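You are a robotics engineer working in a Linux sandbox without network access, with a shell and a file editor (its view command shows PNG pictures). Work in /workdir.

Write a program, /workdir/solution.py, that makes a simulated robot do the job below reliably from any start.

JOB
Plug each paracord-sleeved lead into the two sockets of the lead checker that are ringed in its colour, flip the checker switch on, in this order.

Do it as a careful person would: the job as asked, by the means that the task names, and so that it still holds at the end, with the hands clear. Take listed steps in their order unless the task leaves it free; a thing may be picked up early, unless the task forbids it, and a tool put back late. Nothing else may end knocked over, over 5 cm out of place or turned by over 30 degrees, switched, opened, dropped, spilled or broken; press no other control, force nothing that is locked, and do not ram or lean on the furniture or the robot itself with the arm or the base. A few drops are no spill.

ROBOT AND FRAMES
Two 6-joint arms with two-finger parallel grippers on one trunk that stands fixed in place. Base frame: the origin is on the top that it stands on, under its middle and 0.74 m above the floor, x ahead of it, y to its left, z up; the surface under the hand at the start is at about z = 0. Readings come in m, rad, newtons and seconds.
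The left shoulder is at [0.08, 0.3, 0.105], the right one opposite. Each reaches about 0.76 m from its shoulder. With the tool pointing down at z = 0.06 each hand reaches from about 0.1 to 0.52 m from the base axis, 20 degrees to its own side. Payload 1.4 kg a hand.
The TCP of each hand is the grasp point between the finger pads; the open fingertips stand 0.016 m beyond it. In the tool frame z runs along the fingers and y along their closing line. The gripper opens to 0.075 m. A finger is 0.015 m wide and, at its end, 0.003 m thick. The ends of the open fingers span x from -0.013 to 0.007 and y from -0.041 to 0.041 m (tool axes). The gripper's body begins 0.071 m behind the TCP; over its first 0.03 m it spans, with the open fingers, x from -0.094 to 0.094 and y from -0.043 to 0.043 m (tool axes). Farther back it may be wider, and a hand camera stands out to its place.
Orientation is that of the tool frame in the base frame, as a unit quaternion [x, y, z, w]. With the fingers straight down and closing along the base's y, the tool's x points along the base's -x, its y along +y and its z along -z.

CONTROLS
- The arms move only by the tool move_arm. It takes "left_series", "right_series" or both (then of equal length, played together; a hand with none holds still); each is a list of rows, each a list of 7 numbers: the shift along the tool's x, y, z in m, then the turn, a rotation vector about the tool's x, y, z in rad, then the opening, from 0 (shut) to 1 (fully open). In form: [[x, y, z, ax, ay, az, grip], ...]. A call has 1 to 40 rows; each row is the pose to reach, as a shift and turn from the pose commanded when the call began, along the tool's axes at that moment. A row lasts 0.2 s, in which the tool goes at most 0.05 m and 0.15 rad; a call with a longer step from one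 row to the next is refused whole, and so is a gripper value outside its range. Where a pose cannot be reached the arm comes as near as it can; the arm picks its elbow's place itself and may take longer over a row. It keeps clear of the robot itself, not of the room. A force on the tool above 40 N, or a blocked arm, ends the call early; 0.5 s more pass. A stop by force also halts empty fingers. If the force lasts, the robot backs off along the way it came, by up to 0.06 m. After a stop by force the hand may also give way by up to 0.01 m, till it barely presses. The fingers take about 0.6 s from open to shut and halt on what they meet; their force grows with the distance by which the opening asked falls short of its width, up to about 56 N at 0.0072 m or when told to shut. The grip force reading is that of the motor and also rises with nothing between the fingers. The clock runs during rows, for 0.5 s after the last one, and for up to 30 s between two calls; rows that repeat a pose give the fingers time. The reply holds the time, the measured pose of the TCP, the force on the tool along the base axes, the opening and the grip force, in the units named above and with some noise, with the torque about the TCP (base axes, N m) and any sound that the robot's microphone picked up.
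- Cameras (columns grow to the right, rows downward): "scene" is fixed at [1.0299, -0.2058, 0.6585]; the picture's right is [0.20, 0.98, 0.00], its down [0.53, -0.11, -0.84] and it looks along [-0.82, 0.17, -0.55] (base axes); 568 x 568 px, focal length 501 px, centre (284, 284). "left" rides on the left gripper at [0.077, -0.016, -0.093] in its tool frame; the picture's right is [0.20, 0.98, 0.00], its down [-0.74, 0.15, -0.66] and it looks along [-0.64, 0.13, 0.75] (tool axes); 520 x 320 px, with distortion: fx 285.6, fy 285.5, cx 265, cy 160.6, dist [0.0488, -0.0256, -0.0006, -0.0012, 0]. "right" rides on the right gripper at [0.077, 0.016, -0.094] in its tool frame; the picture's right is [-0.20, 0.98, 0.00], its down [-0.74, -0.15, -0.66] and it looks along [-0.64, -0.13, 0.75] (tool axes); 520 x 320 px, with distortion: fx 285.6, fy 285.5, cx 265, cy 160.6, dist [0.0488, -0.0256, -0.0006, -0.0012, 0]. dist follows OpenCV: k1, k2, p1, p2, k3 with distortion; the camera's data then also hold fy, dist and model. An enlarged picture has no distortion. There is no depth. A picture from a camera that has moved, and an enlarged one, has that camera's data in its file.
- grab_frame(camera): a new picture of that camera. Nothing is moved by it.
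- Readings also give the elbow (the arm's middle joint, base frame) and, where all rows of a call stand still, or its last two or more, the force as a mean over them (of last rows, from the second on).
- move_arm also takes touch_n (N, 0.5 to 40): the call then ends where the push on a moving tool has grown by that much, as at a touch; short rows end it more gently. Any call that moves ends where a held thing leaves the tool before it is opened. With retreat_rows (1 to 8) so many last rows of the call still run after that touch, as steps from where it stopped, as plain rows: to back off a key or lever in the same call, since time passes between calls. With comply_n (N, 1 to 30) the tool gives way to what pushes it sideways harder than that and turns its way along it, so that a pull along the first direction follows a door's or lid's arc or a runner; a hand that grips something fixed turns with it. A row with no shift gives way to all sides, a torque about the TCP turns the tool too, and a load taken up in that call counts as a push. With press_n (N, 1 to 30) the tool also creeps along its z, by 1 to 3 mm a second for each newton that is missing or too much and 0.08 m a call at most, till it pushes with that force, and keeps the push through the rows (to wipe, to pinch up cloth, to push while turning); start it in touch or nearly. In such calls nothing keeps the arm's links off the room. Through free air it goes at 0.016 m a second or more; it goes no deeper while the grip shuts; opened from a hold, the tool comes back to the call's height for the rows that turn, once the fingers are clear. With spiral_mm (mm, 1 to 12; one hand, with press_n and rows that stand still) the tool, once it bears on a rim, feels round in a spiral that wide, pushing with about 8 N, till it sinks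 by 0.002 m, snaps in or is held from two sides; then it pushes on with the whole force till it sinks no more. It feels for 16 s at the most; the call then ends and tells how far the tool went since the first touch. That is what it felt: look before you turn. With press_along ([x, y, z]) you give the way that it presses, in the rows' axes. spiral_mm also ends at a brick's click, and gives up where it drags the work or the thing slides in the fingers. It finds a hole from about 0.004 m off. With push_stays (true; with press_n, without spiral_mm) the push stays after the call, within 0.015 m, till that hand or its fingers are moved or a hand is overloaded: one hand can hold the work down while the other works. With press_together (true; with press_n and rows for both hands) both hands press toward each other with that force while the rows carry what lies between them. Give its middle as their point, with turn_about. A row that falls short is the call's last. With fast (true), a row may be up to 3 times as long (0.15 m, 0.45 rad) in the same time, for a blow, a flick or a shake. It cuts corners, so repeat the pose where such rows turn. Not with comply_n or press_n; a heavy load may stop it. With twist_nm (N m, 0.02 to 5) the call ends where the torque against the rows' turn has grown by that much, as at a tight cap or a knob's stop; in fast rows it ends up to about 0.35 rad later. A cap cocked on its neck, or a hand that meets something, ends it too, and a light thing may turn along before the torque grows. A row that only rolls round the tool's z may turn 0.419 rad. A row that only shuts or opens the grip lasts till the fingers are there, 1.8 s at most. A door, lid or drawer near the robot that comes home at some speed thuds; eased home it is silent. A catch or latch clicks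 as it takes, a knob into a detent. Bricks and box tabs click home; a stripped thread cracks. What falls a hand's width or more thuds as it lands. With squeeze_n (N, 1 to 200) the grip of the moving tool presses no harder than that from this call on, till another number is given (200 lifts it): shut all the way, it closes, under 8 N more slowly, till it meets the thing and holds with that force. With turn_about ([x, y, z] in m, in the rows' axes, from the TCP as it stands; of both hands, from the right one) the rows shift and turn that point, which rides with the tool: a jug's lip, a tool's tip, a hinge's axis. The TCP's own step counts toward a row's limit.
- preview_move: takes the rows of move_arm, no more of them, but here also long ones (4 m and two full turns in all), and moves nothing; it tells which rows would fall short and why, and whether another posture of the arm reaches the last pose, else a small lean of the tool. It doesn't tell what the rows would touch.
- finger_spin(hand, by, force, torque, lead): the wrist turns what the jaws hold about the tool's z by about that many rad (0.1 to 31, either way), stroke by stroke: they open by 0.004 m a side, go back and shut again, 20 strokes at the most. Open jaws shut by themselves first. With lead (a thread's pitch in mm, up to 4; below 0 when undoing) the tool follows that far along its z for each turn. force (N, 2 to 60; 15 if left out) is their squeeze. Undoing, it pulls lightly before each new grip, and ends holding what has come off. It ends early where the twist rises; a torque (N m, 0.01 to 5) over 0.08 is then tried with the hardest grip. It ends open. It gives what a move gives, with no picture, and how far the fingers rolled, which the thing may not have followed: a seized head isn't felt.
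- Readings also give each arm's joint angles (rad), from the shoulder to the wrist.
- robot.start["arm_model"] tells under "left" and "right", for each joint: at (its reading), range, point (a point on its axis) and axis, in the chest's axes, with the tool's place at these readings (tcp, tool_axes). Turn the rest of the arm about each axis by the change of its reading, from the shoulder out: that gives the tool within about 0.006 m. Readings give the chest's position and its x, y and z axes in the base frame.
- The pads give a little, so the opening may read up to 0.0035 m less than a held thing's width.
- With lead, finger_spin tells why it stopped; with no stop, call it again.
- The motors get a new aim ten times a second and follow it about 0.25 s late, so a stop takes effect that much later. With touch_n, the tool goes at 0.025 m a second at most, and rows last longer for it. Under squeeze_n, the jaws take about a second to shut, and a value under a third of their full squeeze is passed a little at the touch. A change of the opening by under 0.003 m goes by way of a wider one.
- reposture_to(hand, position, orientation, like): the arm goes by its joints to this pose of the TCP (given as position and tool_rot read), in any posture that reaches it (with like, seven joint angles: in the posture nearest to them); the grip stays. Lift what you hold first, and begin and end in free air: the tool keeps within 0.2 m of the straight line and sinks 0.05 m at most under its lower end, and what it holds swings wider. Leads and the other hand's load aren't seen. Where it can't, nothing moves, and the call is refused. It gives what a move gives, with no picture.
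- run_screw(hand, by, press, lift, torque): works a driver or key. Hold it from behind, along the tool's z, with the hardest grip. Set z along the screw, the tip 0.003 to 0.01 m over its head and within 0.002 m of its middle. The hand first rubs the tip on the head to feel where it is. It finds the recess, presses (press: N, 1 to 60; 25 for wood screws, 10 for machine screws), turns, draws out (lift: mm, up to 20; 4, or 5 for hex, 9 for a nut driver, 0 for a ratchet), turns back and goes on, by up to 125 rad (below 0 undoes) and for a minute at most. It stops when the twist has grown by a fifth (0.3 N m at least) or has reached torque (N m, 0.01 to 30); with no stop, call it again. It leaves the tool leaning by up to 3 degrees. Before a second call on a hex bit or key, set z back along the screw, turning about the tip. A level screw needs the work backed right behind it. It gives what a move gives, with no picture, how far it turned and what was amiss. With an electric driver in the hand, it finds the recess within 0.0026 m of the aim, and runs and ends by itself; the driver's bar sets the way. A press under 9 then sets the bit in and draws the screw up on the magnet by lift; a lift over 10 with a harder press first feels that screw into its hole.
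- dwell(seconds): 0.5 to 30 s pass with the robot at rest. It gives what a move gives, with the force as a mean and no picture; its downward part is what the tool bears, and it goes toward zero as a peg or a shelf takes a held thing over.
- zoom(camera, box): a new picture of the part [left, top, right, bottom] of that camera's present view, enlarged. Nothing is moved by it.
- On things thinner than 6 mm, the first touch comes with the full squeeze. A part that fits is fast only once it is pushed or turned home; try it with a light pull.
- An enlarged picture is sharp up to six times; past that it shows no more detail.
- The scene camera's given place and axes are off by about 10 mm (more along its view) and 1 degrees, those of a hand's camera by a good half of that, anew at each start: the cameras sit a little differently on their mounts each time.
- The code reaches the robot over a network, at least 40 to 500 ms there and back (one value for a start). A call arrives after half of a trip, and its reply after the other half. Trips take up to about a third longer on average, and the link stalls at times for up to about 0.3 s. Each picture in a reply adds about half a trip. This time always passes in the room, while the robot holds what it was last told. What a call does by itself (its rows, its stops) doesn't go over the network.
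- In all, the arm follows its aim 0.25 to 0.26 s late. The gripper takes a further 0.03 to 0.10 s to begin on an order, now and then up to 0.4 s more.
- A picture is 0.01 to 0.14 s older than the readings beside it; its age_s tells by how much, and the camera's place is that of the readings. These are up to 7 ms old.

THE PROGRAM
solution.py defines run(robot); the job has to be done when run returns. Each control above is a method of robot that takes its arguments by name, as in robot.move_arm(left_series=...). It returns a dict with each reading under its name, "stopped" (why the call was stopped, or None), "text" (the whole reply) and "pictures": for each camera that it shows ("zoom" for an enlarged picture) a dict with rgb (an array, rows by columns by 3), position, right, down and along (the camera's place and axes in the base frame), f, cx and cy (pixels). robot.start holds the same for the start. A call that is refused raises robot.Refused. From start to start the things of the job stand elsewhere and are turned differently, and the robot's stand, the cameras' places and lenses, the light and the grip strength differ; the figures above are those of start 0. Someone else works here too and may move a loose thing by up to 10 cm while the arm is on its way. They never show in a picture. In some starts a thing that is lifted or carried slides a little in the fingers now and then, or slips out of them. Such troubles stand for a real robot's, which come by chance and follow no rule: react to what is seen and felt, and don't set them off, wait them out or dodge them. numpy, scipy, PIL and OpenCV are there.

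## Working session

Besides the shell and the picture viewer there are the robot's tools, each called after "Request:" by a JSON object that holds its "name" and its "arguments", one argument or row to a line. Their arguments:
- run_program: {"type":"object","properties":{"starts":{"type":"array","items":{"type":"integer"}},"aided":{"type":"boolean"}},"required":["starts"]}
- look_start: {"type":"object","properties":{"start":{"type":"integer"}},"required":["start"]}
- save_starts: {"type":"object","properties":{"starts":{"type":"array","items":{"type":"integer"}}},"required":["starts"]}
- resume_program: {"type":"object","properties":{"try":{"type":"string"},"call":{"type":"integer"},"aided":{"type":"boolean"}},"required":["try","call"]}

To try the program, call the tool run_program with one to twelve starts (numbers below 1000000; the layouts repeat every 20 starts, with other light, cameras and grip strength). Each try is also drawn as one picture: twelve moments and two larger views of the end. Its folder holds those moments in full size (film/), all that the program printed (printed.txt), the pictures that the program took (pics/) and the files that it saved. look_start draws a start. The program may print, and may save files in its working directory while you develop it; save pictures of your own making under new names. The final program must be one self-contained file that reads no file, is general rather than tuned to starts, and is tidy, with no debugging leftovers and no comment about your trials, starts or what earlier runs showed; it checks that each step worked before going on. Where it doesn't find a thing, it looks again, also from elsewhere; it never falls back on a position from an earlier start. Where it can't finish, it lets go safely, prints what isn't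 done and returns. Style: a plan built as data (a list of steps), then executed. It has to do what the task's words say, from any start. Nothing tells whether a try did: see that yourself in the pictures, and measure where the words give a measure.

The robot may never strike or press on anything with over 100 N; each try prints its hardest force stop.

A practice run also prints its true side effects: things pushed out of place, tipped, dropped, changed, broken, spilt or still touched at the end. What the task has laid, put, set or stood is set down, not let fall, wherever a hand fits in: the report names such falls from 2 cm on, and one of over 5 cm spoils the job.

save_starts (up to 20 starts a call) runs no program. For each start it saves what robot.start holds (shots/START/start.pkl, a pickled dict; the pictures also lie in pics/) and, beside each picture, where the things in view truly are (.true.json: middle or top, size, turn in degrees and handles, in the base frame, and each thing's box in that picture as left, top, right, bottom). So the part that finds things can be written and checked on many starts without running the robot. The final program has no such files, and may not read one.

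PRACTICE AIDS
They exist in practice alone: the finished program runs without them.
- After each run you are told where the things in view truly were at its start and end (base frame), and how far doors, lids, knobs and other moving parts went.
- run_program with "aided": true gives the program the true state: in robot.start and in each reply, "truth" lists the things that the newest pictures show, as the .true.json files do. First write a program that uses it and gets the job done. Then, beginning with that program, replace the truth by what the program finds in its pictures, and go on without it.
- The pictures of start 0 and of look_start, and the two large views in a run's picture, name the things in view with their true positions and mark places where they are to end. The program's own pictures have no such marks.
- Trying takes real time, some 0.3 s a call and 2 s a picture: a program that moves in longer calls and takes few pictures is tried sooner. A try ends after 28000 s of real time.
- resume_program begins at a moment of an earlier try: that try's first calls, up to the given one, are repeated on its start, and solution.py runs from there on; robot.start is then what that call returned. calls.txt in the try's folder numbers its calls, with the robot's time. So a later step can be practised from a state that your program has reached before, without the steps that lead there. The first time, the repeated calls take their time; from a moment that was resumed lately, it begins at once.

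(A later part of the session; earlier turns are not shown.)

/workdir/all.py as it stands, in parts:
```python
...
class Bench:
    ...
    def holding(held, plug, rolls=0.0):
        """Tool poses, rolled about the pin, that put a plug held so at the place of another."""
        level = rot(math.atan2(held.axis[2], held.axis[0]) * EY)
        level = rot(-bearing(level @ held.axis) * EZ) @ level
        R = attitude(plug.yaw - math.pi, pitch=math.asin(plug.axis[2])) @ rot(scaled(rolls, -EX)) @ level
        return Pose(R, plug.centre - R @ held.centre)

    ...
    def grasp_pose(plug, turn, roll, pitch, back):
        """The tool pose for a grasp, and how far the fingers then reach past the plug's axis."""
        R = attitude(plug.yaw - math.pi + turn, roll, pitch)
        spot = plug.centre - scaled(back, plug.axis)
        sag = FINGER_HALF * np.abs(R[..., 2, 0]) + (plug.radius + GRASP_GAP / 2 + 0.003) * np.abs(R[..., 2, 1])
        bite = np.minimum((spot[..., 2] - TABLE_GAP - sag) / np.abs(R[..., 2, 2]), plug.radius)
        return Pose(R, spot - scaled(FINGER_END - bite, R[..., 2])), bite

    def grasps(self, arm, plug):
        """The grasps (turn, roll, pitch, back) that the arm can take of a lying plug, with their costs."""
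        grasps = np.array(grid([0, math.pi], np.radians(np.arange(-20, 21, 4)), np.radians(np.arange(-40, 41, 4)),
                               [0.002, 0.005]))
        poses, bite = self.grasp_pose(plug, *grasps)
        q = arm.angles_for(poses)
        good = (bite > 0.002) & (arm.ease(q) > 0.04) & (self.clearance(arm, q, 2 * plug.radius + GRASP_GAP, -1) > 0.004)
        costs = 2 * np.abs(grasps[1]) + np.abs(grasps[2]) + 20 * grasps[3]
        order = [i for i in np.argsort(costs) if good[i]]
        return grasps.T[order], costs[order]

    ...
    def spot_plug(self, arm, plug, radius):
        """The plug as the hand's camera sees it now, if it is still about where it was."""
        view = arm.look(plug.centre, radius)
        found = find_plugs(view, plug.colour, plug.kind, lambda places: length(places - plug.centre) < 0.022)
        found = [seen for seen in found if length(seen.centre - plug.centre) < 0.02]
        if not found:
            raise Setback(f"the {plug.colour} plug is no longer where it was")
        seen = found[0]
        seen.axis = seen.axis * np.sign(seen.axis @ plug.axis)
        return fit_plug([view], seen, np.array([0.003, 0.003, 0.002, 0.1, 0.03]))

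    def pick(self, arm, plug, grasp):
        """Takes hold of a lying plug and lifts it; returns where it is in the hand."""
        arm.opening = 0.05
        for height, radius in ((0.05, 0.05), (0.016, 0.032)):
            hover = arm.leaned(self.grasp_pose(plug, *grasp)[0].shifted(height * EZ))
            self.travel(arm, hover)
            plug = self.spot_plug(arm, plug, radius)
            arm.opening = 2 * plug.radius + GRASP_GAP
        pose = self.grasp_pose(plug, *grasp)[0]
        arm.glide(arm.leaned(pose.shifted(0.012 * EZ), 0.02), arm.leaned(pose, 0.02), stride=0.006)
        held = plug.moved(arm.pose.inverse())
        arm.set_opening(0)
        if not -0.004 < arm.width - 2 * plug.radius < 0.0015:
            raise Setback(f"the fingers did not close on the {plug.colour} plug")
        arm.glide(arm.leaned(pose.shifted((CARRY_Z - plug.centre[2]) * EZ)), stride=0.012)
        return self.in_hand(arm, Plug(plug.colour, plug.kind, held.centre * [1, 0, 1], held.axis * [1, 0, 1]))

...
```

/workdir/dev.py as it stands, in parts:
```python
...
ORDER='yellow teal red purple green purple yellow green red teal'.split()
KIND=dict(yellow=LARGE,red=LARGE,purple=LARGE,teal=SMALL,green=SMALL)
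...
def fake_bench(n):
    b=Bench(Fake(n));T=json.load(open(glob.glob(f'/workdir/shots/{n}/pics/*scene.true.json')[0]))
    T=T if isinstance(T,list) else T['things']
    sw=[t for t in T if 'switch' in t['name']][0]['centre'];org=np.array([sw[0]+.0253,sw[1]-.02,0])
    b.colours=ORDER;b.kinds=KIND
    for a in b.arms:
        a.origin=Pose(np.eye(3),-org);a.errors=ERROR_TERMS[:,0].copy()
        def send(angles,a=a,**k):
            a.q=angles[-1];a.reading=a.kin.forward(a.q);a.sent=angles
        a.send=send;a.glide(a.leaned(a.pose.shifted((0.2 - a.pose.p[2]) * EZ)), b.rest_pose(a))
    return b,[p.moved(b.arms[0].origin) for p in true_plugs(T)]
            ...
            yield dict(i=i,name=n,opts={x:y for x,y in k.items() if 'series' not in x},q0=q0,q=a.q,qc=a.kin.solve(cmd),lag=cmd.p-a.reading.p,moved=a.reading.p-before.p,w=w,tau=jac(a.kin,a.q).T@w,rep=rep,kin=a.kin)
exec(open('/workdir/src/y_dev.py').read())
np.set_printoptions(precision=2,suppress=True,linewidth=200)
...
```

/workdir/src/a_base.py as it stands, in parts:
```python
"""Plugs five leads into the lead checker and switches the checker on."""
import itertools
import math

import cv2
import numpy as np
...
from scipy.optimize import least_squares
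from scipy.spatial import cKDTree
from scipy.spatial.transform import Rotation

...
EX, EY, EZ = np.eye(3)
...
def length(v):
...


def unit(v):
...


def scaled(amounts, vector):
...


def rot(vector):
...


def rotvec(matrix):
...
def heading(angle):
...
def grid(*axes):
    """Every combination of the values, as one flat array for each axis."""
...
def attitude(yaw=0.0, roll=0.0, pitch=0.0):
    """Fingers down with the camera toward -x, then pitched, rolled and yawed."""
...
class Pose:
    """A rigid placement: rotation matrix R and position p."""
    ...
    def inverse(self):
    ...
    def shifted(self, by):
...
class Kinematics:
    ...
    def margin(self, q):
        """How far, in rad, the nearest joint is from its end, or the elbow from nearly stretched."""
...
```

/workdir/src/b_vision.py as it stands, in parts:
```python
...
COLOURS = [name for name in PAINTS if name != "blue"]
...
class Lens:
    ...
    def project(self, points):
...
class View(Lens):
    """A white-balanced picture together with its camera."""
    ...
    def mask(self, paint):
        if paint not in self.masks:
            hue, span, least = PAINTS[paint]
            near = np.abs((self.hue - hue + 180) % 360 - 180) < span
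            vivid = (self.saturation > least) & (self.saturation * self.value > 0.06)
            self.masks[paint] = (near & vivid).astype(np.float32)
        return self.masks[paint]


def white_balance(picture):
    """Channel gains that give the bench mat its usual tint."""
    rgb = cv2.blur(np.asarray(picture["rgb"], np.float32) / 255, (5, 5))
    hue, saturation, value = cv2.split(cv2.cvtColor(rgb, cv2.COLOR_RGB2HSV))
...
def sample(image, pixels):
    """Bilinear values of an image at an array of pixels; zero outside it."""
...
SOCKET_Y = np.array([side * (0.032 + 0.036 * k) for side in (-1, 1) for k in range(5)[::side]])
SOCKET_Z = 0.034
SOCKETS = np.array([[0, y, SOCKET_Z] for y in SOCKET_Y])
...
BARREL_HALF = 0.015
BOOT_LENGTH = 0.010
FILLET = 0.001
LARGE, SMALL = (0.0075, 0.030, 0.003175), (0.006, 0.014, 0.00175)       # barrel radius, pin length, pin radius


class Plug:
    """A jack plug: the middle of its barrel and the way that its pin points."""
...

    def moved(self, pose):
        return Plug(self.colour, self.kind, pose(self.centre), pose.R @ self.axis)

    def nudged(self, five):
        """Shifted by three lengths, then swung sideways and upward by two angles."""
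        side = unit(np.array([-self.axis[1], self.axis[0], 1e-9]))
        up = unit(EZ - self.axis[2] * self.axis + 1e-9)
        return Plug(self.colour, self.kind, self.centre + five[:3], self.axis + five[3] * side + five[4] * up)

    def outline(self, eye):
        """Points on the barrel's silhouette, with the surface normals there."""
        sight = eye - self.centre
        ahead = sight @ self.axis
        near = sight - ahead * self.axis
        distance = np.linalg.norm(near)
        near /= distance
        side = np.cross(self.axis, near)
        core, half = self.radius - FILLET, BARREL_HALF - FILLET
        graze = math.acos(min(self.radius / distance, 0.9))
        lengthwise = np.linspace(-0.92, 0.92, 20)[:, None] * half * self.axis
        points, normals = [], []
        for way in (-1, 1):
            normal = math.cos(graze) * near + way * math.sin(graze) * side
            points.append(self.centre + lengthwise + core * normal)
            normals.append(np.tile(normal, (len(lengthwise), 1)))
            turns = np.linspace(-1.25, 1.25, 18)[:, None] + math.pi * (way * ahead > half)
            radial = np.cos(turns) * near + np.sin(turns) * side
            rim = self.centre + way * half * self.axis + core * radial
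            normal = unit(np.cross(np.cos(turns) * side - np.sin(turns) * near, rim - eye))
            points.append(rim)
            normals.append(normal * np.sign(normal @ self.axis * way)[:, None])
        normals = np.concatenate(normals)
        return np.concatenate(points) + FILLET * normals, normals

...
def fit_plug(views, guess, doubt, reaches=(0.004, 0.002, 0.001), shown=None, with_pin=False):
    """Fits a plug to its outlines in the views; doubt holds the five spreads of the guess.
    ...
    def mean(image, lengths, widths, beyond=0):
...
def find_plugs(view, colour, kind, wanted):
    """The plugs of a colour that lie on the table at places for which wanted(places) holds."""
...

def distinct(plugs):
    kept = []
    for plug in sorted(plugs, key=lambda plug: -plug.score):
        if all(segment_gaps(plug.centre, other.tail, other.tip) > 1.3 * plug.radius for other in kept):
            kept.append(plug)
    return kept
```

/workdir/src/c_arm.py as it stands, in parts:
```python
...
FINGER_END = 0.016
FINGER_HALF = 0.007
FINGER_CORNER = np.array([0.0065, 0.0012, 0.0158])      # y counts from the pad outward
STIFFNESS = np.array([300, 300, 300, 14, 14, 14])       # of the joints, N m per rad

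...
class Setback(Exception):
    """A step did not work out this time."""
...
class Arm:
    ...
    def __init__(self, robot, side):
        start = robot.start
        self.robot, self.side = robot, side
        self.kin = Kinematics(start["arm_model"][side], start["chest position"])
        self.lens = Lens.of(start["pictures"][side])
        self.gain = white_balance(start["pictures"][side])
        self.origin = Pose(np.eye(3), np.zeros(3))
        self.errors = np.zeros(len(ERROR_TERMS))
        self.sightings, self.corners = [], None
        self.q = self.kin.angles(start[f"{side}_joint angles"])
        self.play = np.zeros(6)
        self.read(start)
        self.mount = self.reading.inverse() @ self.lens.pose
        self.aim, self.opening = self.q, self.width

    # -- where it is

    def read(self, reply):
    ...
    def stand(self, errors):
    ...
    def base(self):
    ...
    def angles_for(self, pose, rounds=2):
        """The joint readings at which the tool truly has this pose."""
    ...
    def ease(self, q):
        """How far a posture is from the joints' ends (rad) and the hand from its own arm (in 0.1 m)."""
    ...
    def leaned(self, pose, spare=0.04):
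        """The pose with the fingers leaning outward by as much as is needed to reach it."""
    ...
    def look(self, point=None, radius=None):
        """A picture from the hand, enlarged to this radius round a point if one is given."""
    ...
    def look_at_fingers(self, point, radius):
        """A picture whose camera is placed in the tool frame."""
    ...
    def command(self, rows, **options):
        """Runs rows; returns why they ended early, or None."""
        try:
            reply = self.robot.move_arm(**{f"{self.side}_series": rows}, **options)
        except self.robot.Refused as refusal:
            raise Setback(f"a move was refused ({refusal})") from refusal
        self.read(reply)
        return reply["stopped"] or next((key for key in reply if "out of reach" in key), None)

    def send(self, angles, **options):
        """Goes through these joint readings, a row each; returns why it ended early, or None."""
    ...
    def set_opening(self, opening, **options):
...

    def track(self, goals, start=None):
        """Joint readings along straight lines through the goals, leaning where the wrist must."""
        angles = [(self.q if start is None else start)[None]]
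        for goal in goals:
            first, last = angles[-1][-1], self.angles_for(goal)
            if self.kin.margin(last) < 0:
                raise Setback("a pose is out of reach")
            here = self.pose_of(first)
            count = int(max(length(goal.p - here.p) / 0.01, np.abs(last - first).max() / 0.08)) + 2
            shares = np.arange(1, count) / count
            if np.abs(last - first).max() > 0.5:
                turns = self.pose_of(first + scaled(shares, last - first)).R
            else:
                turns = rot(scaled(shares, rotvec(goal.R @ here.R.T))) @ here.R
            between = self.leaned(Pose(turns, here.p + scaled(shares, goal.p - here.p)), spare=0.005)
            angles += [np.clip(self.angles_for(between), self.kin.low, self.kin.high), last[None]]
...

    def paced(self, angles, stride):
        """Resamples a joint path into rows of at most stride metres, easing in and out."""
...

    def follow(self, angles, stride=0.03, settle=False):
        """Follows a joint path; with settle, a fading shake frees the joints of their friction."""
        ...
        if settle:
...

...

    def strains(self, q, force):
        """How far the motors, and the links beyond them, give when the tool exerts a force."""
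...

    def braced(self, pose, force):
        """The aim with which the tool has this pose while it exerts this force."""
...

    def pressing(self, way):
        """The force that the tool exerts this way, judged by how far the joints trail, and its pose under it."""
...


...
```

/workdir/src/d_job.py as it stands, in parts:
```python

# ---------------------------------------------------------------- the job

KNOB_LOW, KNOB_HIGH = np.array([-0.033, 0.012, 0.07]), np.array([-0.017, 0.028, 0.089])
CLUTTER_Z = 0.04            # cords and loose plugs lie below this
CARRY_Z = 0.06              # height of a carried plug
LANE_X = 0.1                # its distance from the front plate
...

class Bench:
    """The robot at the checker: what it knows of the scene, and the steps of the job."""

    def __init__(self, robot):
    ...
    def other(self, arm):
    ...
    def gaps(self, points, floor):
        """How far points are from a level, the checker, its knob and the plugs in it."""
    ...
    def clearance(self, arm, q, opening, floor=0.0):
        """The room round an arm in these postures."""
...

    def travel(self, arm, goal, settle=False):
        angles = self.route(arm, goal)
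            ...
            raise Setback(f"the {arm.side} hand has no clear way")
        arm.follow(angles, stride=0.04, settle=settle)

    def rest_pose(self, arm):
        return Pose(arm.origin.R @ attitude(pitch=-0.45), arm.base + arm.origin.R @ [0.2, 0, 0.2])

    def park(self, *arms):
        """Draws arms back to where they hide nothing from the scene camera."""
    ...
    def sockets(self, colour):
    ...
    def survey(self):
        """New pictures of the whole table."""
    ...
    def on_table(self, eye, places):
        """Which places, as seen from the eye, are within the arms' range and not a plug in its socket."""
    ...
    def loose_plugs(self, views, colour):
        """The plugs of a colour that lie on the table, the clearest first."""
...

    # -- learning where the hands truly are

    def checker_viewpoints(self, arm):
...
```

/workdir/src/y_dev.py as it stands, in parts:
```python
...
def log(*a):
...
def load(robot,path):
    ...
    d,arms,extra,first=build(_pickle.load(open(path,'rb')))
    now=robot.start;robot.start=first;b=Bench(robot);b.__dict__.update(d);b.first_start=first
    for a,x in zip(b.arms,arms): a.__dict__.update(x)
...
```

```bash
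cd /workdir && cp -r src old/src2 && cat > src/e_handle.py <<'E'


# ---------------------------------------------------------------- the job

CARRY_Z = 0.052             # height of a carried plug
LANE_X = 0.1                # its distance from the front plate
STANDOFF = 0.007            # gap between pin and plate from which a try at the socket starts
TABLE_GAP = 0.0008          # between the fingertips and the table
GRASP_GAP, RELEASE_GAP = 0.011, 0.007       # opening beyond the barrel's width
PROBE_FORCE, SEATING_FORCE, MOST_FORCE = 4, 13, 22


def holding(held, plug, rolls=0.0):
    """Tool poses, rolled about the pin, that put a plug held so at the place of another."""
    level = rot(math.asin(held.axis[2]) * EY) @ rot(-held.yaw * EZ)
    R = attitude(plug.yaw - math.pi, pitch=math.asin(plug.axis[2])) @ rot(scaled(rolls, -EX)) @ level
    return Pose(R, plug.centre - R @ held.centre)


def at_socket(held, socket, gap, rolls):
    """Tool poses with the held plug in line with a socket, its pin ending this far in front of it."""
    return holding(held, held.placed(SOCKETS[socket] + (gap + held.pin + BARREL_HALF) * EX, -EX), rolls)


def grasp_pose(plug, turn, roll, pitch, back):
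    """The tool pose for a grasp, and how far the fingers then reach past the plug's axis."""
    R = attitude(plug.yaw - math.pi + turn, roll, pitch)
    spot = plug.centre - scaled(back, plug.axis)
    sag = FINGER_HALF * np.abs(R[..., 2, 0]) + (plug.radius + GRASP_GAP / 2 + 0.003) * np.abs(R[..., 2, 1])
    bite = np.minimum((spot[..., 2] - TABLE_GAP - sag) / np.abs(R[..., 2, 2]), plug.radius - TABLE_GAP)
    return Pose(R, spot - scaled(FINGER_END - bite, R[..., 2])), bite


def likeliest_offset(misses):
    """Where, across the socket's axis, to try next after the pin met the plate at these places."""
    ys, zs = grid(*[np.linspace(-0.006, 0.006, 25)] * 2)
    offsets = scaled(ys, EY) + scaled(zs, EZ)

    def enters(places):
        return 0.9 / (1 + (length((offsets - places)[..., 1:]) / 0.0019) ** 6)

    belief = (1 + (length(offsets) / 0.002) ** 2) ** -2.5 * np.prod([1 - enters(miss) for miss in misses], axis=0)
    return offsets[np.argmax(enters(offsets[:, None]) @ belief)]


class Job(Bench):
    """The steps that handle plugs and the switch."""

    # -- choosing a grasp

    def insertion_roll(self, arm, held, socket):
        """The least roll with which a plug held so can be pushed into the socket, or None."""
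        rolls = np.radians(sorted(np.arange(-48, 49, 3), key=abs))
        good = np.ones(len(rolls), bool)
        for gap in (STANDOFF + 0.003, -held.pin):
            poses = at_socket(held, socket, gap, rolls)
            q = arm.angles_for(poses)
            good &= (arm.ease(q) > 0.04) & (self.clearance(arm, q, 2 * held.radius + RELEASE_GAP) > 0.002)
        return next((rolls[i] for i in np.flatnonzero(good)
                     if arm.kin.margin(arm.braced(poses[i], -SEATING_FORCE * EX)) > 0.01), None)

    def grasps(self, arm, plug, views):
        """The grasps (turn, roll, pitch, back) that the arm can take of a lying plug, with their costs."""
        grasps = np.array(grid([0, math.pi], np.radians(np.arange(-20, 21, 4)), np.radians(np.arange(-40, 41, 4)),
                               [-0.003, 0.002, 0.005, 0.008]))
        poses, bite = grasp_pose(plug, *grasps)
        q = arm.angles_for(poses)
        good = np.flatnonzero((bite > 0.002) & (arm.ease(q) > 0.04))
        if len(good):
            good = good[self.clearance(arm, q[good], 2 * plug.radius + GRASP_GAP, -1) > 0.004]
        costs = 2 * np.abs(grasps[1]) + np.abs(grasps[2]) + 30 * np.abs(grasps[3] - 0.002)
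        along, across = grid(np.linspace(-0.009, 0.009, 7), np.outer([-1, 1], plug.radius + np.array([0.003, 0.006, 0.009])))
        for back in set(grasps[3]):
            landing = plug.centre + scaled(along - back, plug.axis) + scaled(across, np.cross(EZ, plug.axis))
            costs[grasps[3] == back] += 3 * self.clutter(views, landing * [1, 1, 0] + 0.003 * EZ).mean()
        return sorted(((costs[i], tuple(grasps[:, i])) for i in good))

    def direct_grasp(self, arm, plug, socket, grasps):
        """Cost and grasp for the best of the grasps with which the plug can go straight into the socket."""
        rolls, best = {}, (math.inf, None)
        for cost, grasp in grasps:
            if grasp[0] == 0 and cost < best[0] and -0.4 < grasp[2] - math.asin(plug.axis[2]) < 0.5:
                if grasp[2:] not in rolls:
                    rolls[grasp[2:]] = self.insertion_roll(arm, plug.moved(grasp_pose(plug, *grasp)[0].inverse()), socket)
                if rolls[grasp[2:]] is not None:
                    best = min(best, (cost + rolls[grasp[2:]] ** 2, grasp))
        return best

    def best_grasp(self, arm, plug, socket, views):
        """Cost and grasp for taking the plug to the socket or, failing that, for moving it."""
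        grasps = self.grasps(arm, plug, views)
        cost, grasp = self.direct_grasp(arm, plug, socket, grasps)
        return (grasps[0][0] + 3, grasps[0][1]) if grasps and grasp is None else (cost, grasp)

    def choose(self, socket):
        """The arm, plug and grasp to serve a socket with, so that the lead's two ends do not cross."""
        colour = self.colours[socket]
        plugs, options = self.find_loose(colour), []
        for plug, arm in itertools.product(plugs, self.arms):
            cost, grasp = self.best_grasp(arm, plug, socket, self.tiles)
            crosses = any(np.cross(plug.axis, other.centre - plug.centre)[2] * SOCKET_Y[socket] < 0 for other in plugs)
            if grasp is not None:
                options.append((cost + 0.8 * crosses + 10 * max(0.7 - plug.score, 0), arm, plug, grasp))
        if not options:
            raise Setback(f"no {colour} plug lies where a hand can take it")
        return min(options, key=lambda option: option[0])[1:]

    # -- picking a plug up

    def spot_plug(self, arm, plug, radius):
        """The plug as the hand's camera sees it now, and the picture; it may have been moved."""
        for view_radius, stray in ((radius, 0.025), (None, 0.13)):
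            view = arm.look(*((plug.centre, view_radius) if view_radius else ()))
            found = find_plugs(view, plug.colour, plug.kind,
                               lambda places: (length(places - plug.centre) < stray) & self.on_table(view.pose.p, places))
            if found:
                seen = max(found, key=lambda seen: seen.score - 8 * length(seen.centre - plug.centre))
                return settled_plug(view, seen), view
        raise Setback(f"the {plug.colour} plug is no longer where it was")

    def approach(self, arm, plug, grasp, socket):
        """Brings the open fingers to just over a plug, following it by sight; returns plug and grasp."""
        close = False
        for _ in range(7):
            arm.opening = 2 * plug.radius + GRASP_GAP if close else 0.05
            hover = grasp_pose(plug, *grasp)[0]
            self.travel(arm, arm.leaned(hover.shifted((0.017 if close else 0.055) * unit(EZ - hover.R[:, 2]))))
            seen, view = self.spot_plug(arm, plug, 0.034 if close else 0.05)
            stayed = length(seen.centre - plug.centre) < (0.005 if close else 0.02) and seen.axis @ plug.axis > 0.98
            plug, grasp = seen, self.best_grasp(arm, seen, socket, [view])[1]
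            if grasp is None:
                break
            if close and stayed and length(rotvec(grasp_pose(plug, *grasp)[0].R @ hover.R.T)) < 0.3:
                return plug, grasp
            close = stayed
        raise Setback(f"the {arm.side} hand cannot get over the {plug.colour} plug")

    def pick(self, arm, plug, grasp):
        """Takes hold of the plug under the hand and lifts it; returns where it is in the hand."""
        pose = grasp_pose(plug, *grasp)[0]
        arm.glide(arm.leaned(pose.shifted(-0.013 * pose.R[:, 2]), 0.02), arm.leaned(pose, 0.02), stride=0.005)
        held = plug.moved(arm.pose.inverse())
        arm.held = held.placed(held.centre * [1, 0, 1], held.axis * [1, 0, 1])
        arm.set_opening(0)
        if arm.width < 2 * plug.radius - 0.004:
            arm.held = None
            raise Setback(f"the fingers did not close on the {plug.colour} plug")
        arm.glide(arm.leaned(pose.shifted(0.012 * EZ)), stride=0.005)
        self.check_hold(arm)

    def check_hold(self, arm):
        """Measures where the plug is between the fingers now."""
        held = arm.held
        if arm.width < 2 * held.radius - 0.004:
            arm.held = None
            raise Setback(f"the {held.colour} plug slipped out of the fingers")
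        view = arm.look_at_fingers(held.centre + 0.5 * held.pin * held.axis, 0.024 + 0.5 * held.pin)
        arm.held = plug_in_hand(view, held, arm.width)

    def carry(self, arm, goal):
        """Carries the held plug, clear of the checker's front, to above where the tool pose would put it."""
        def raised(pose):
            centre = pose(arm.held.centre)
            return arm.leaned(pose.shifted([max(LANE_X - centre[0], 0), 0, max(CARRY_Z - centre[2], 0)]))

        here, out = arm.pose, raised(arm.pose)
        under = self.gaps(here(arm.held.tip) * [1, 1, 0] + SOCKET_Z * EZ, -1) < 0.02
        corner = arm.leaned(here.shifted((out.p - here.p) * ([0.8, 0, 0] if under else [0.1, 0, 1])))
        arm.glide(corner, out, raised(goal), stride=0.02)

    def put_down(self, arm, socket):
        """Lays the held plug on a free spot from which a hand can take it to the socket."""
        held = arm.held
        here = held.moved(arm.pose)
        anchors = [SOCKETS[i] for i in self.sockets(held.colour) if i in self.filled]
        xs, ys, swings = grid(np.arange(0.1, 0.21, 0.02), np.arange(-0.34, 0.35, 0.02), np.radians(np.arange(-120, 121, 20)))
        centres, axes = np.stack([xs, ys, np.full(len(xs), held.radius + 0.001)], axis=1), heading(math.pi + swings)
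        along, across = grid(np.linspace(-0.025, 0.025, 7), np.linspace(-0.018, 0.018, 7))
        ground = centres[:, None] + along[:, None] * axes[:, None] + across[:, None] * np.cross(EZ, axes)[:, None]
        costs = (8 * self.clutter(self.tiles, ground * [1, 1, 0.3]).mean(axis=1) + 0.5 * swings ** 2
                 + 0.2 * length(axes - here.axis) + length(centres - here.centre) + 4 * np.abs(ys - SOCKET_Y[socket])
                 + sum(30 * np.maximum(length(centres - anchor) - 0.24, 0) for anchor in anchors))
        taker, choices = min(self.arms, key=lambda arm: abs(arm.base[1] - SOCKET_Y[socket])), []
        for i in np.argsort(costs):
            lying = held.placed(centres[i], axes[i])
            pose = holding(held, lying)
            q = arm.angles_for(pose, rounds=1)
            if arm.ease(q) > 0.04 and self.clearance(arm, q, 0.03, -1) > 0.01:
                handy = taker.ease(taker.angles_for(grasp_pose(lying, 0, 0, 0, 0)[0], rounds=1)) > 0.12
                choices.append((costs[i] + 2 * (not handy), i, pose))
                if handy:
                    break
        if not choices:
            raise Setback(f"there is no place to lay the {held.colour} plug")
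        pose = min(choices)[2]
        self.carry(arm, pose)
        arm.glide(pose, stride=0.008)
        self.let_go(arm)

    def let_go(self, arm):
        """Opens the fingers a little and draws them up off whatever is between them."""
        arm.held = None
        arm.set_opening(max(arm.width + 0.0015 + RELEASE_GAP, arm.opening))
        pose = arm.pose
        arm.glide(arm.leaned(pose.shifted(0.003 * EX - 0.035 * pose.R[:, 2])), stride=0.008)

    # -- plugging it in

    def feel(self, arm, socket):
        """The force with which the hand pushes toward the plate, and the pin's end relative to the socket."""
        force, pose = arm.pressing(-EX)
        return force, pose(arm.held.tip) - SOCKETS[socket]

    def slide(self, arm, socket, at, way, done):
        """Works the plug in (way 1) or out (-1) with rising force until done(); tells whether it got there."""
        force, tip = self.feel(arm, socket)
        for _ in range(40):
            if done() or way * force > MOST_FORCE:
                break
            arm.press(at(tip[0] - way * 0.004), -force * EX)
            before, (force, tip) = tip[0], self.feel(arm, socket)
            force += way * (1.2 if way * (before - tip[0]) < 0.002 else -0.3)
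        reached = done()
        arm.press(at(tip[0]), 0 * EX)
        return reached

    def insert(self, arm, socket, roll):
        """Feels for the socket's bore, pushes the plug in till it snaps, and tries it with a light pull."""
        held, plate, misses, offset = arm.held, 0.0, [], np.zeros(3)

        def at(gap):
            return at_socket(held, socket, gap, roll).shifted(offset)

        arm.glide(arm.leaned(at(STANDOFF + 0.005).shifted((CARRY_Z - SOCKET_Z) * EZ)), at(STANDOFF), stride=0.012)
        for _ in range(8):
            offset = likeliest_offset([miss for miss in misses if miss[0] > plate - 0.0017])
            arm.sounds.clear()
            arm.press(at(-0.002), -PROBE_FORCE * EX, through=[at(STANDOFF), at(0)])
            tip = self.feel(arm, socket)[1]
            if tip[0] < plate - 0.0017:
                offset = tip * [0, 1, 1]
                if self.slide(arm, socket, at, 1, lambda: "snap" in arm.sounds):
                    depth = self.feel(arm, socket)[1][0]
                    arm.press(at(depth), PROBE_FORCE * EX)
                    holds = self.feel(arm, socket)[1][0] < depth + 0.004 and "pop" not in arm.sounds
                    arm.press(at(depth), 0 * EX)
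                    if holds:
                        return True
                if not self.slide(arm, socket, at, -1, lambda: self.feel(arm, socket)[1][0] > tip[0]):
                    raise Setback(f"the {held.colour} plug is stuck halfway")
            misses.append(tip)
            plate = max(miss[0] for miss in misses)
            arm.glide(at(plate), at(STANDOFF), stride=0.005)
            if arm.width < 2 * held.radius - 0.004:
                break
        return False

    def deliver(self, arm, socket):
        """Takes the held plug to the socket; tells whether it is now in."""
        for _ in range(3):
            roll = self.insertion_roll(arm, arm.held, socket)
            if roll is None or not arm.holds_cleanly():
                return False
            self.carry(arm, at_socket(arm.held, socket, STANDOFF, roll))
            self.check_hold(arm)
            roll = self.insertion_roll(arm, arm.held, socket)
            if roll is not None and arm.holds_cleanly() and self.insert(arm, socket, roll):
                return True
        return False

    def fill(self, socket):
        """Gets a plug of the right colour into a socket."""
        trouble = None
        for _ in range(10):
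            try:
                arm, plug, grasp = self.choose(socket)
                self.pick(arm, *self.approach(arm, plug, grasp, socket))
                if self.deliver(arm, socket):
                    self.let_go(arm)
                    self.filled.add(socket)
                    self.park(arm)
                    self.seated_gap(socket)
                    return
                self.put_down(arm, socket)
            except Setback as setback:
                trouble = setback
                self.recover(socket, setback)
        raise Setback(f"a {self.colours[socket]} socket is still empty ({trouble})")

    def recover(self, socket, setback):
        for arm in self.arms:
            if arm.held is not None and arm.held.moved(arm.pose).tip[0] > 0.001:
                self.put_down(arm, socket)
            elif arm.opening == 0:
                self.let_go(arm)

    def seated_gap(self, socket):
        """How far a plug in the socket stands out from home, as the scene camera sees it; None if there is none."""
        colour = self.colours[socket]
        view = self.look(SOCKETS[socket] + 0.025 * EX, 0.05)
        fits = [fit_plug([view], Plug(colour, self.kinds[colour], SOCKETS[socket] + (BARREL_HALF + gap) * EX, -EX),
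                         np.array([0.003, 0.0003, 0.0002, 0.01, 0.005]), (0.002, 0.001))
                for gap in np.arange(0, self.kinds[colour][1], 0.004)]
        best = max(fits, key=lambda plug: plug.score)
        return best.centre[0] - BARREL_HALF, best.score

    def plug_lead(self, colour):
        """Plugs both ends of a lead, first into the socket that is farther from where it lies."""
        side = np.mean([plug.centre[1] + 0.25 * -plug.axis[1] * 0 for plug in self.find_loose(colour)])
        for socket in sorted(self.sockets(colour), key=lambda socket: -abs(SOCKET_Y[socket] - side)):
            if socket not in self.filled:
                self.fill(socket)

    def lead_order(self):
        """The colours, beginning with the lead that lies nearest the checker's middle."""
        def outness(colour):
            return np.mean([abs(plug.centre[1] - 0.1 * plug.axis[1]) for plug in self.loose_plugs(self.tiles, colour)] or [1])
        return sorted(COLOURS, key=outness)
E
python3 - <<'E'
s=open('/workdir/src/d_job.py').read()
a=s.index('CARRY_Z =');b=s.index('\n\nclass Bench')
s=s[:a]+s[b:]
s=s.replace("- the job\n","- the bench\n").replace("what it knows of the scene, and the steps of the job.","what it knows of the scene, and how it gets about in it.")
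s=s.replace('''    def travel(self, arm, goal, settle=False):''','''    def travel(self, arm, goal):''').replace("stride=0.04, settle=settle","stride=0.04")
s=s.replace('''        return Pose(arm.origin.R @ attitude(pitch=-0.45), arm.base + arm.origin.R @ [0.2, 0, 0.2])''','''        outward = 0.35 * np.sign(arm.kin.base[1])
        return arm.stand(arm.errors) @ Pose(attitude(outward, pitch=-0.45), arm.kin.base + 0.2 * (heading(outward) + EZ))''')
s=s.replace('''    # -- learning where the hands truly are
''','''    def find_loose(self, colour):
        """Looks anew for the loose plugs of a colour."""
        self.survey()
        plugs = self.loose_plugs(self.tiles, colour)
        if not plugs:
            raise Setback(f"no loose {colour} plug is in sight")
        return plugs

    @staticmethod
    def clutter(views, places):
        """How much of a lead the pictures show at these places."""
        return np.max([sample(view.leads, view.project(places)) for view in views], axis=0)

    # -- learning where the hands truly are
''')
open('/workdir/src/d_job.py','w').write(s)

s=open('/workdir/src/c_arm.py').read()
a=s.index('    def follow(');b=s.index('    def strains')
s=s[:a]+'''    def follow(self, angles, stride):
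        rows = self.paced(angles, stride)
        trouble = self.send(np.vstack([rows, rows[-1]]))
        if trouble:
            raise Setback(f"the {self.side} arm stopped early ({trouble})")

    def glide(self, *goals, stride=0.03):
        self.follow(self.track(goals), stride)

    # -- how it pushes

'''+s[b:]
s=s.replace('''    def pressing(self, way):''','''    def press(self, pose, force, through=()):
        """Aims so that the tool keeps the pose against this force, slowly by way of other poses if given."""
        aim = np.clip(self.braced(pose, force), self.kin.low + 0.003, self.kin.high - 0.003)
        if through:
            self.follow(np.vstack([self.track(through), aim]), 0.004)
        else:
            self.follow(aim[None], 0.012)

    def pressing(self, way):''')
s=s.replace("14, 14, 14])","13, 12, 12])")
s=s.replace('''        self.aim, self.opening = self.q, self.width
''','''        self.aim, self.opening = self.q, self.width
        self.held, self.sounds = None, set()
''')
s=s.replace('''        self.read(reply)
        return reply["stopped"]''','''        self.read(reply)
        self.sounds.update(re.findall("[a-z]+", str(reply.get("heard", ""))))
        return reply["stopped"]''')
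s=s.replace('''    def track(self''','''    def holds_cleanly(self):
        """Whether the fingers are on the held plug's barrel and on nothing else."""
        return -0.004 < self.width - 2 * self.held.radius < 0.0002 and self.held.score > 0.4

    def track(self''')
s+='''

def plug_in_hand(view, guess, width):
    """Where a plug sits between the fingers, which hide a part of it; it may have slid since the guess."""
    def shown(points):
        sights = view.pose.p - points
        behind = FINGER_HALF + 0.001 - points[:, 0]
        leaving = points[:, 1] + sights[:, 1] * behind / sights[:, 0]
        return (behind < 0) | (np.maximum(np.abs(points[:, 1]), np.abs(leaving)) < width / 2 - 0.0005)

    def fit(start, doubt):
        return fit_plug([view], start, np.array(doubt), shown=shown, with_pin=guess.axis[0] > 0)

    stayed = fit(guess, [0.002, 0.0005, 0.0003, 0.02, 0.02])
    if stayed.score > 0.65:
        return stayed
    slid = max((fit(guess.nudged(np.array([shift, 0, 0, 0, swing])), [0.003, 0.0007, 0.002, 0.04, 0.15])
                for shift in (-0.007, 0, 0.007) for swing in (-0.25, 0, 0.25)), key=lambda plug: plug.score)
    return slid if slid.score > stayed.score + 0.08 else stayed
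'''
open('/workdir/src/c_arm.py','w').write(s)

s=open('/workdir/src/a_base.py').read()
s=s.replace("import math\n","import math\nimport re\n").replace("from scipy.spatial import cKDTree\n","")
s=s.replace("import itertools\n","import functools\nimport itertools\n")
open('/workdir/src/a_base.py','w').write(s)

s=open('/workdir/src/b_vision.py').read()
s=s.replace('''        return self.masks[paint]
''','''        return self.masks[paint]

    @functools.cached_property
    def leads(self):
        return np.max([self.mask(colour) for colour in COLOURS], axis=0)
''')
s=s.replace('''    def moved(self, pose):
        return Plug(self.colour, self.kind, pose(self.centre), pose.R @ self.axis)
''','''    def placed(self, centre, axis):
        return Plug(self.colour, self.kind, centre, axis)

    def moved(self, pose):
        return self.placed(pose(self.centre), pose.R @ self.axis)
''').replace("return Plug(self.colour, self.kind, self.centre + five[:3], self.axis","return self.placed(self.centre + five[:3], self.axis")
s=s.replace("core, half = self.radius - FILLET, BARREL_HALF - FILLET","core, half = self.radius - FILLET - SHADED_RIM, BARREL_HALF - FILLET")
s=s.replace("FILLET = 0.001\n","FILLET = 0.001\nSHADED_RIM = 0.00006        # by which a barrel looks thinner than it is\n")
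s=s.replace('''def distinct(plugs):''','''def settled_plug(view, guess):
    """A lying plug seen from close by: flat on the table, unless it plainly rests on something."""
    flat = fit_plug([view], guess.placed([*guess.centre[:2], guess.radius], heading(guess.yaw)),
                    np.array([0.003, 0.003, 0.00002, 0.1, 0.001]))
    free = fit_plug([view], flat, np.array([0.004, 0.004, 0.004, 0.1, 0.15]))
    return free if free.centre[2] > guess.radius + 0.0015 or abs(free.axis[2]) > 0.06 else flat


def distinct(plugs):''')
open('/workdir/src/b_vision.py','w').write(s)
E
python3 - <<'E'
s=open('/workdir/src/y_dev.py').read()
s=s.replace("b=Bench(robot)","b=Job(robot)")
s+='''
def _fmt(o):
    if isinstance(o,Plug): return f'<{o.colour} c{(o.centre*1000).round(1)} yaw {np.degrees(o.yaw):.1f} up {np.degrees(np.arcsin(o.axis[2])):.1f} s{o.score:.2f}>'
    if isinstance(o,Arm): return o.side[0].upper()
    if isinstance(o,View): return 'view'
    if isinstance(o,Pose): return f'P{(o.p*1000).round(1)}'
    if isinstance(o,(list,tuple)): return '('+', '.join(_fmt(x) for x in o)+')'
    if isinstance(o,np.ndarray): return str((o*1000).round(1))
    if isinstance(o,(float,np.floating)): return '%.3g'%o
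    if callable(o): return 'f'
    return str(o)
def trace(names):
    for name in names.split():
        owner=next((c for c in (Job,Arm) if hasattr(c,name)),None)
        if owner is None and name not in globals(): continue
        def wrapit(f,name=name,owner=owner):
            def g(*a,**k):
                n=REC.n;b=a[1:] if owner is Job else a
                try: r=f(*a,**k)
                except Setback as e: log(f'{n}-{REC.n} {name}{_fmt(b)} SETBACK {e}');raise
                x=''
                if name in('check_hold',): x=f' {_fmt(b[0].held)} w {b[0].width*1000:.1f}'
                log(f'{n}-{REC.n} t{REC.clock:.0f} {name}{_fmt(b)} -> {_fmt(r)}{x}');return r
            return g
        if owner: setattr(owner,name,wrapit(getattr(owner,name)))
        else: globals()[name]=wrapit(globals()[name])
'''
open('/workdir/src/y_dev.py','w').write(s)
E
sed -i 's/b=Bench(Fake(n))/b=Job(Fake(n))/' dev.py
cat > t14.py <<'E'
from dev import *
for n in range(20):
    b,P=fake_bench(n);v=View(b.robot.start['pictures']['scene'],b.gain);v.pose=v.pose.shifted(EZ*100);out=[];t=time.time()
    for p in P:
        o=p.colour[0]+':'
        for s in b.sockets(p.colour):
            c=[b.best_grasp(a,p,s,[v]) for a in b.arms];i=np.argmin([x[0] for x in c]);o+='%s%.1f'%('LR'[i],c[i][0])
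        out.append(o)
    print(n,' '.join(out),round(time.time()-t))
    if n in(0,2,5):
        for a in b.arms: print('   ',a.side,[None if (r:=b.insertion_roll(a,Plug('red',KIND[ORDER[s]],[0.002,0,0.01],EX),s)) is None else round(np.degrees(r)) for s in range(10)])
E
python3 t14.py
```

```text
0 y:L0.2L0.0 y:L0.2L0.0 t:L0.1L0.0 t:L0.1L0.0 r:R0.0R0.0 r:R0.0R0.0 p:R0.0R0.0 p:R0.0R0.0 g:R0.0R0.0 g:R0.0R0.0 4
    left [-24, -15, -9, -3, 0, 0, 0, 0, 0, 0]
    right [0, 0, 0, 0, 0, 0, 0, 0, 3, 9]
1 y:L0.2L0.0 y:L0.2L0.0 t:L0.1L0.0 t:L0.1L0.0 r:R0.2R0.3 r:R0.0R0.0 p:R0.2R0.2 p:R0.0R0.0 g:R0.0R0.0 g:R0.0R0.0 2
2 y:L0.0L0.0 y:L0.0L0.0 t:L0.0L0.0 t:L0.0L0.0 r:R0.0R0.3 r:R0.0R0.3 p:R0.3R0.3 p:R0.0R0.0 g:R0.0R0.1 g:R0.0R0.1 2
    left [-12, -3, 0, 0, 0, 0, 0, 0, 0, 0]
    right [0, 0, 0, 0, 0, 9, 18, 21, 33, 36]
3 y:R0.0L0.0 y:L0.2L0.0 t:L0.1L0.0 t:L0.1L0.0 r:R0.0R0.0 r:R0.0R0.0 p:R0.1R0.1 p:R0.0R0.0 g:R0.0R0.0 g:R0.0R0.0 2
4 y:L0.3L0.1 y:L0.3L0.1 t:L0.1L0.0 t:L0.1L0.0 r:R0.0R0.0 r:R0.0R0.0 p:R0.0R0.0 p:R0.0L0.0 g:R0.0R0.0 g:R0.0R0.0 3
5 y:L0.2L0.1 y:L0.3L0.2 t:L0.0L0.0 t:L0.0L0.0 r:R0.0R0.0 r:R0.0R0.0 p:R0.0R0.0 p:R0.0R0.0 g:R0.0R0.0 g:R0.0R0.0 4
    left [-12, -3, 0, 0, 0, 0, 0, 0, 0, 0]
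    right [0, 0, 0, 0, 0, 0, 0, 3, 12, 18]
6 y:L0.2L0.0 y:L0.2L0.0 t:L0.1L0.0 t:L0.1L0.0 r:R0.0R0.0 r:R0.0R0.0 p:R0.1R0.1 p:R0.1R0.1 g:R0.0R0.0 g:R0.0R0.0 2
7 y:L0.0L0.0 y:L0.0L0.0 t:L0.0L0.0 t:L0.0L0.0 r:R0.0R0.0 r:R0.0R0.0 p:R0.3R0.3 p:R0.0R0.0 g:R0.0R0.0 g:R0.0R0.0 3
8 y:L0.2L0.0 y:L0.2L0.0 t:L0.1L0.0 t:L0.1L0.0 r:R0.0R0.0 r:R0.0R0.0 p:R0.0R0.0 p:R0.0R0.0 g:R0.0R0.0 2
9 y:L0.4L0.1 y:L0.8L0.4 t:L0.1L0.0 t:L0.1L0.0 r:R0.0R0.0 r:R0.0R0.0 p:R0.0L0.0 p:R0.0L0.0 g:R0.0R0.0 g:R0.0R0.0 4
10 y:L0.2L0.0 y:L0.2L0.0 t:L0.1L0.0 t:L0.1L0.0 r:R0.0R0.0 r:R0.0R0.0 p:R0.0R0.0 p:R0.0R0.0 g:R0.0R0.0 g:R0.0R0.0 4
11 y:R0.3R0.3 y:L1.0L0.4 t:L0.1L0.0 t:L0.1L0.0 r:R0.0R0.0 r:R0.0R0.0 p:R0.0R0.0 p:R0.0R0.0 g:R0.0R0.0 g:R0.0R0.0 4
12 y:L0.2L0.0 y:L0.2L0.0 t:L0.1L0.0 t:L0.1L0.0 r:R0.4R0.6 r:R0.3R0.3 p:R0.0R0.0 p:R0.0R0.0 g:R0.0R0.0 g:R0.0R0.0 3
13 y:R0.0L0.0 y:L0.2L0.0 t:L0.1L0.0 t:L0.1L0.0 r:R0.0R0.0 r:R0.0R0.0 p:R0.0R0.0 p:R0.0R0.0 g:R0.0R0.0 g:R0.0R0.0 2
14 y:L0.3L0.1 y:L0.5L0.2 t:L0.1L0.0 t:L0.1L0.0 r:R0.0R0.0 r:R0.0R0.0 p:R0.0R0.0 p:R0.0R0.0 g:R0.0R0.0 g:R0.0R0.0 3
15 y:L0.0L0.0 y:L0.0L0.0 t:L0.0L0.0 t:L0.0L0.0 r:R0.0R0.3 r:R0.0R0.3 p:L0.6L0.6 p:R0.6R0.6 g:R0.0R0.1 g:R0.0R0.1 3
16 y:L0.2L0.0 y:L0.2L0.0 t:L0.1L0.0 t:L0.1L0.0 r:R0.0R0.0 r:R0.0R0.0 p:R0.0R0.0 p:R0.0R0.0 g:R0.0R0.0 g:R0.0R0.0 3
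17 y:L0.2L0.0 y:L0.2L0.0 t:L0.1L0.0 t:L0.1L0.0 r:R0.0R0.0 r:R0.0R0.0 p:R0.0R0.0 p:R0.0R0.0 g:R0.0R0.0 g:R0.0R0.0 2
18 y:L0.2L0.0 y:L0.2L0.0 t:L0.1L0.0 t:L0.1L0.0 r:R0.0R0.0 r:R0.0R0.0 p:R0.1R0.1 p:R0.0R0.0 g:R0.0R0.0 g:R0.0R0.0 2
19 y:L0.2L0.0 y:L0.2L0.0 t:L0.1L0.0 t:L0.1L0.0 r:R0.0R0.0 r:R0.0R0.0 p:R0.0R0.0 p:R0.0R0.0 2
```

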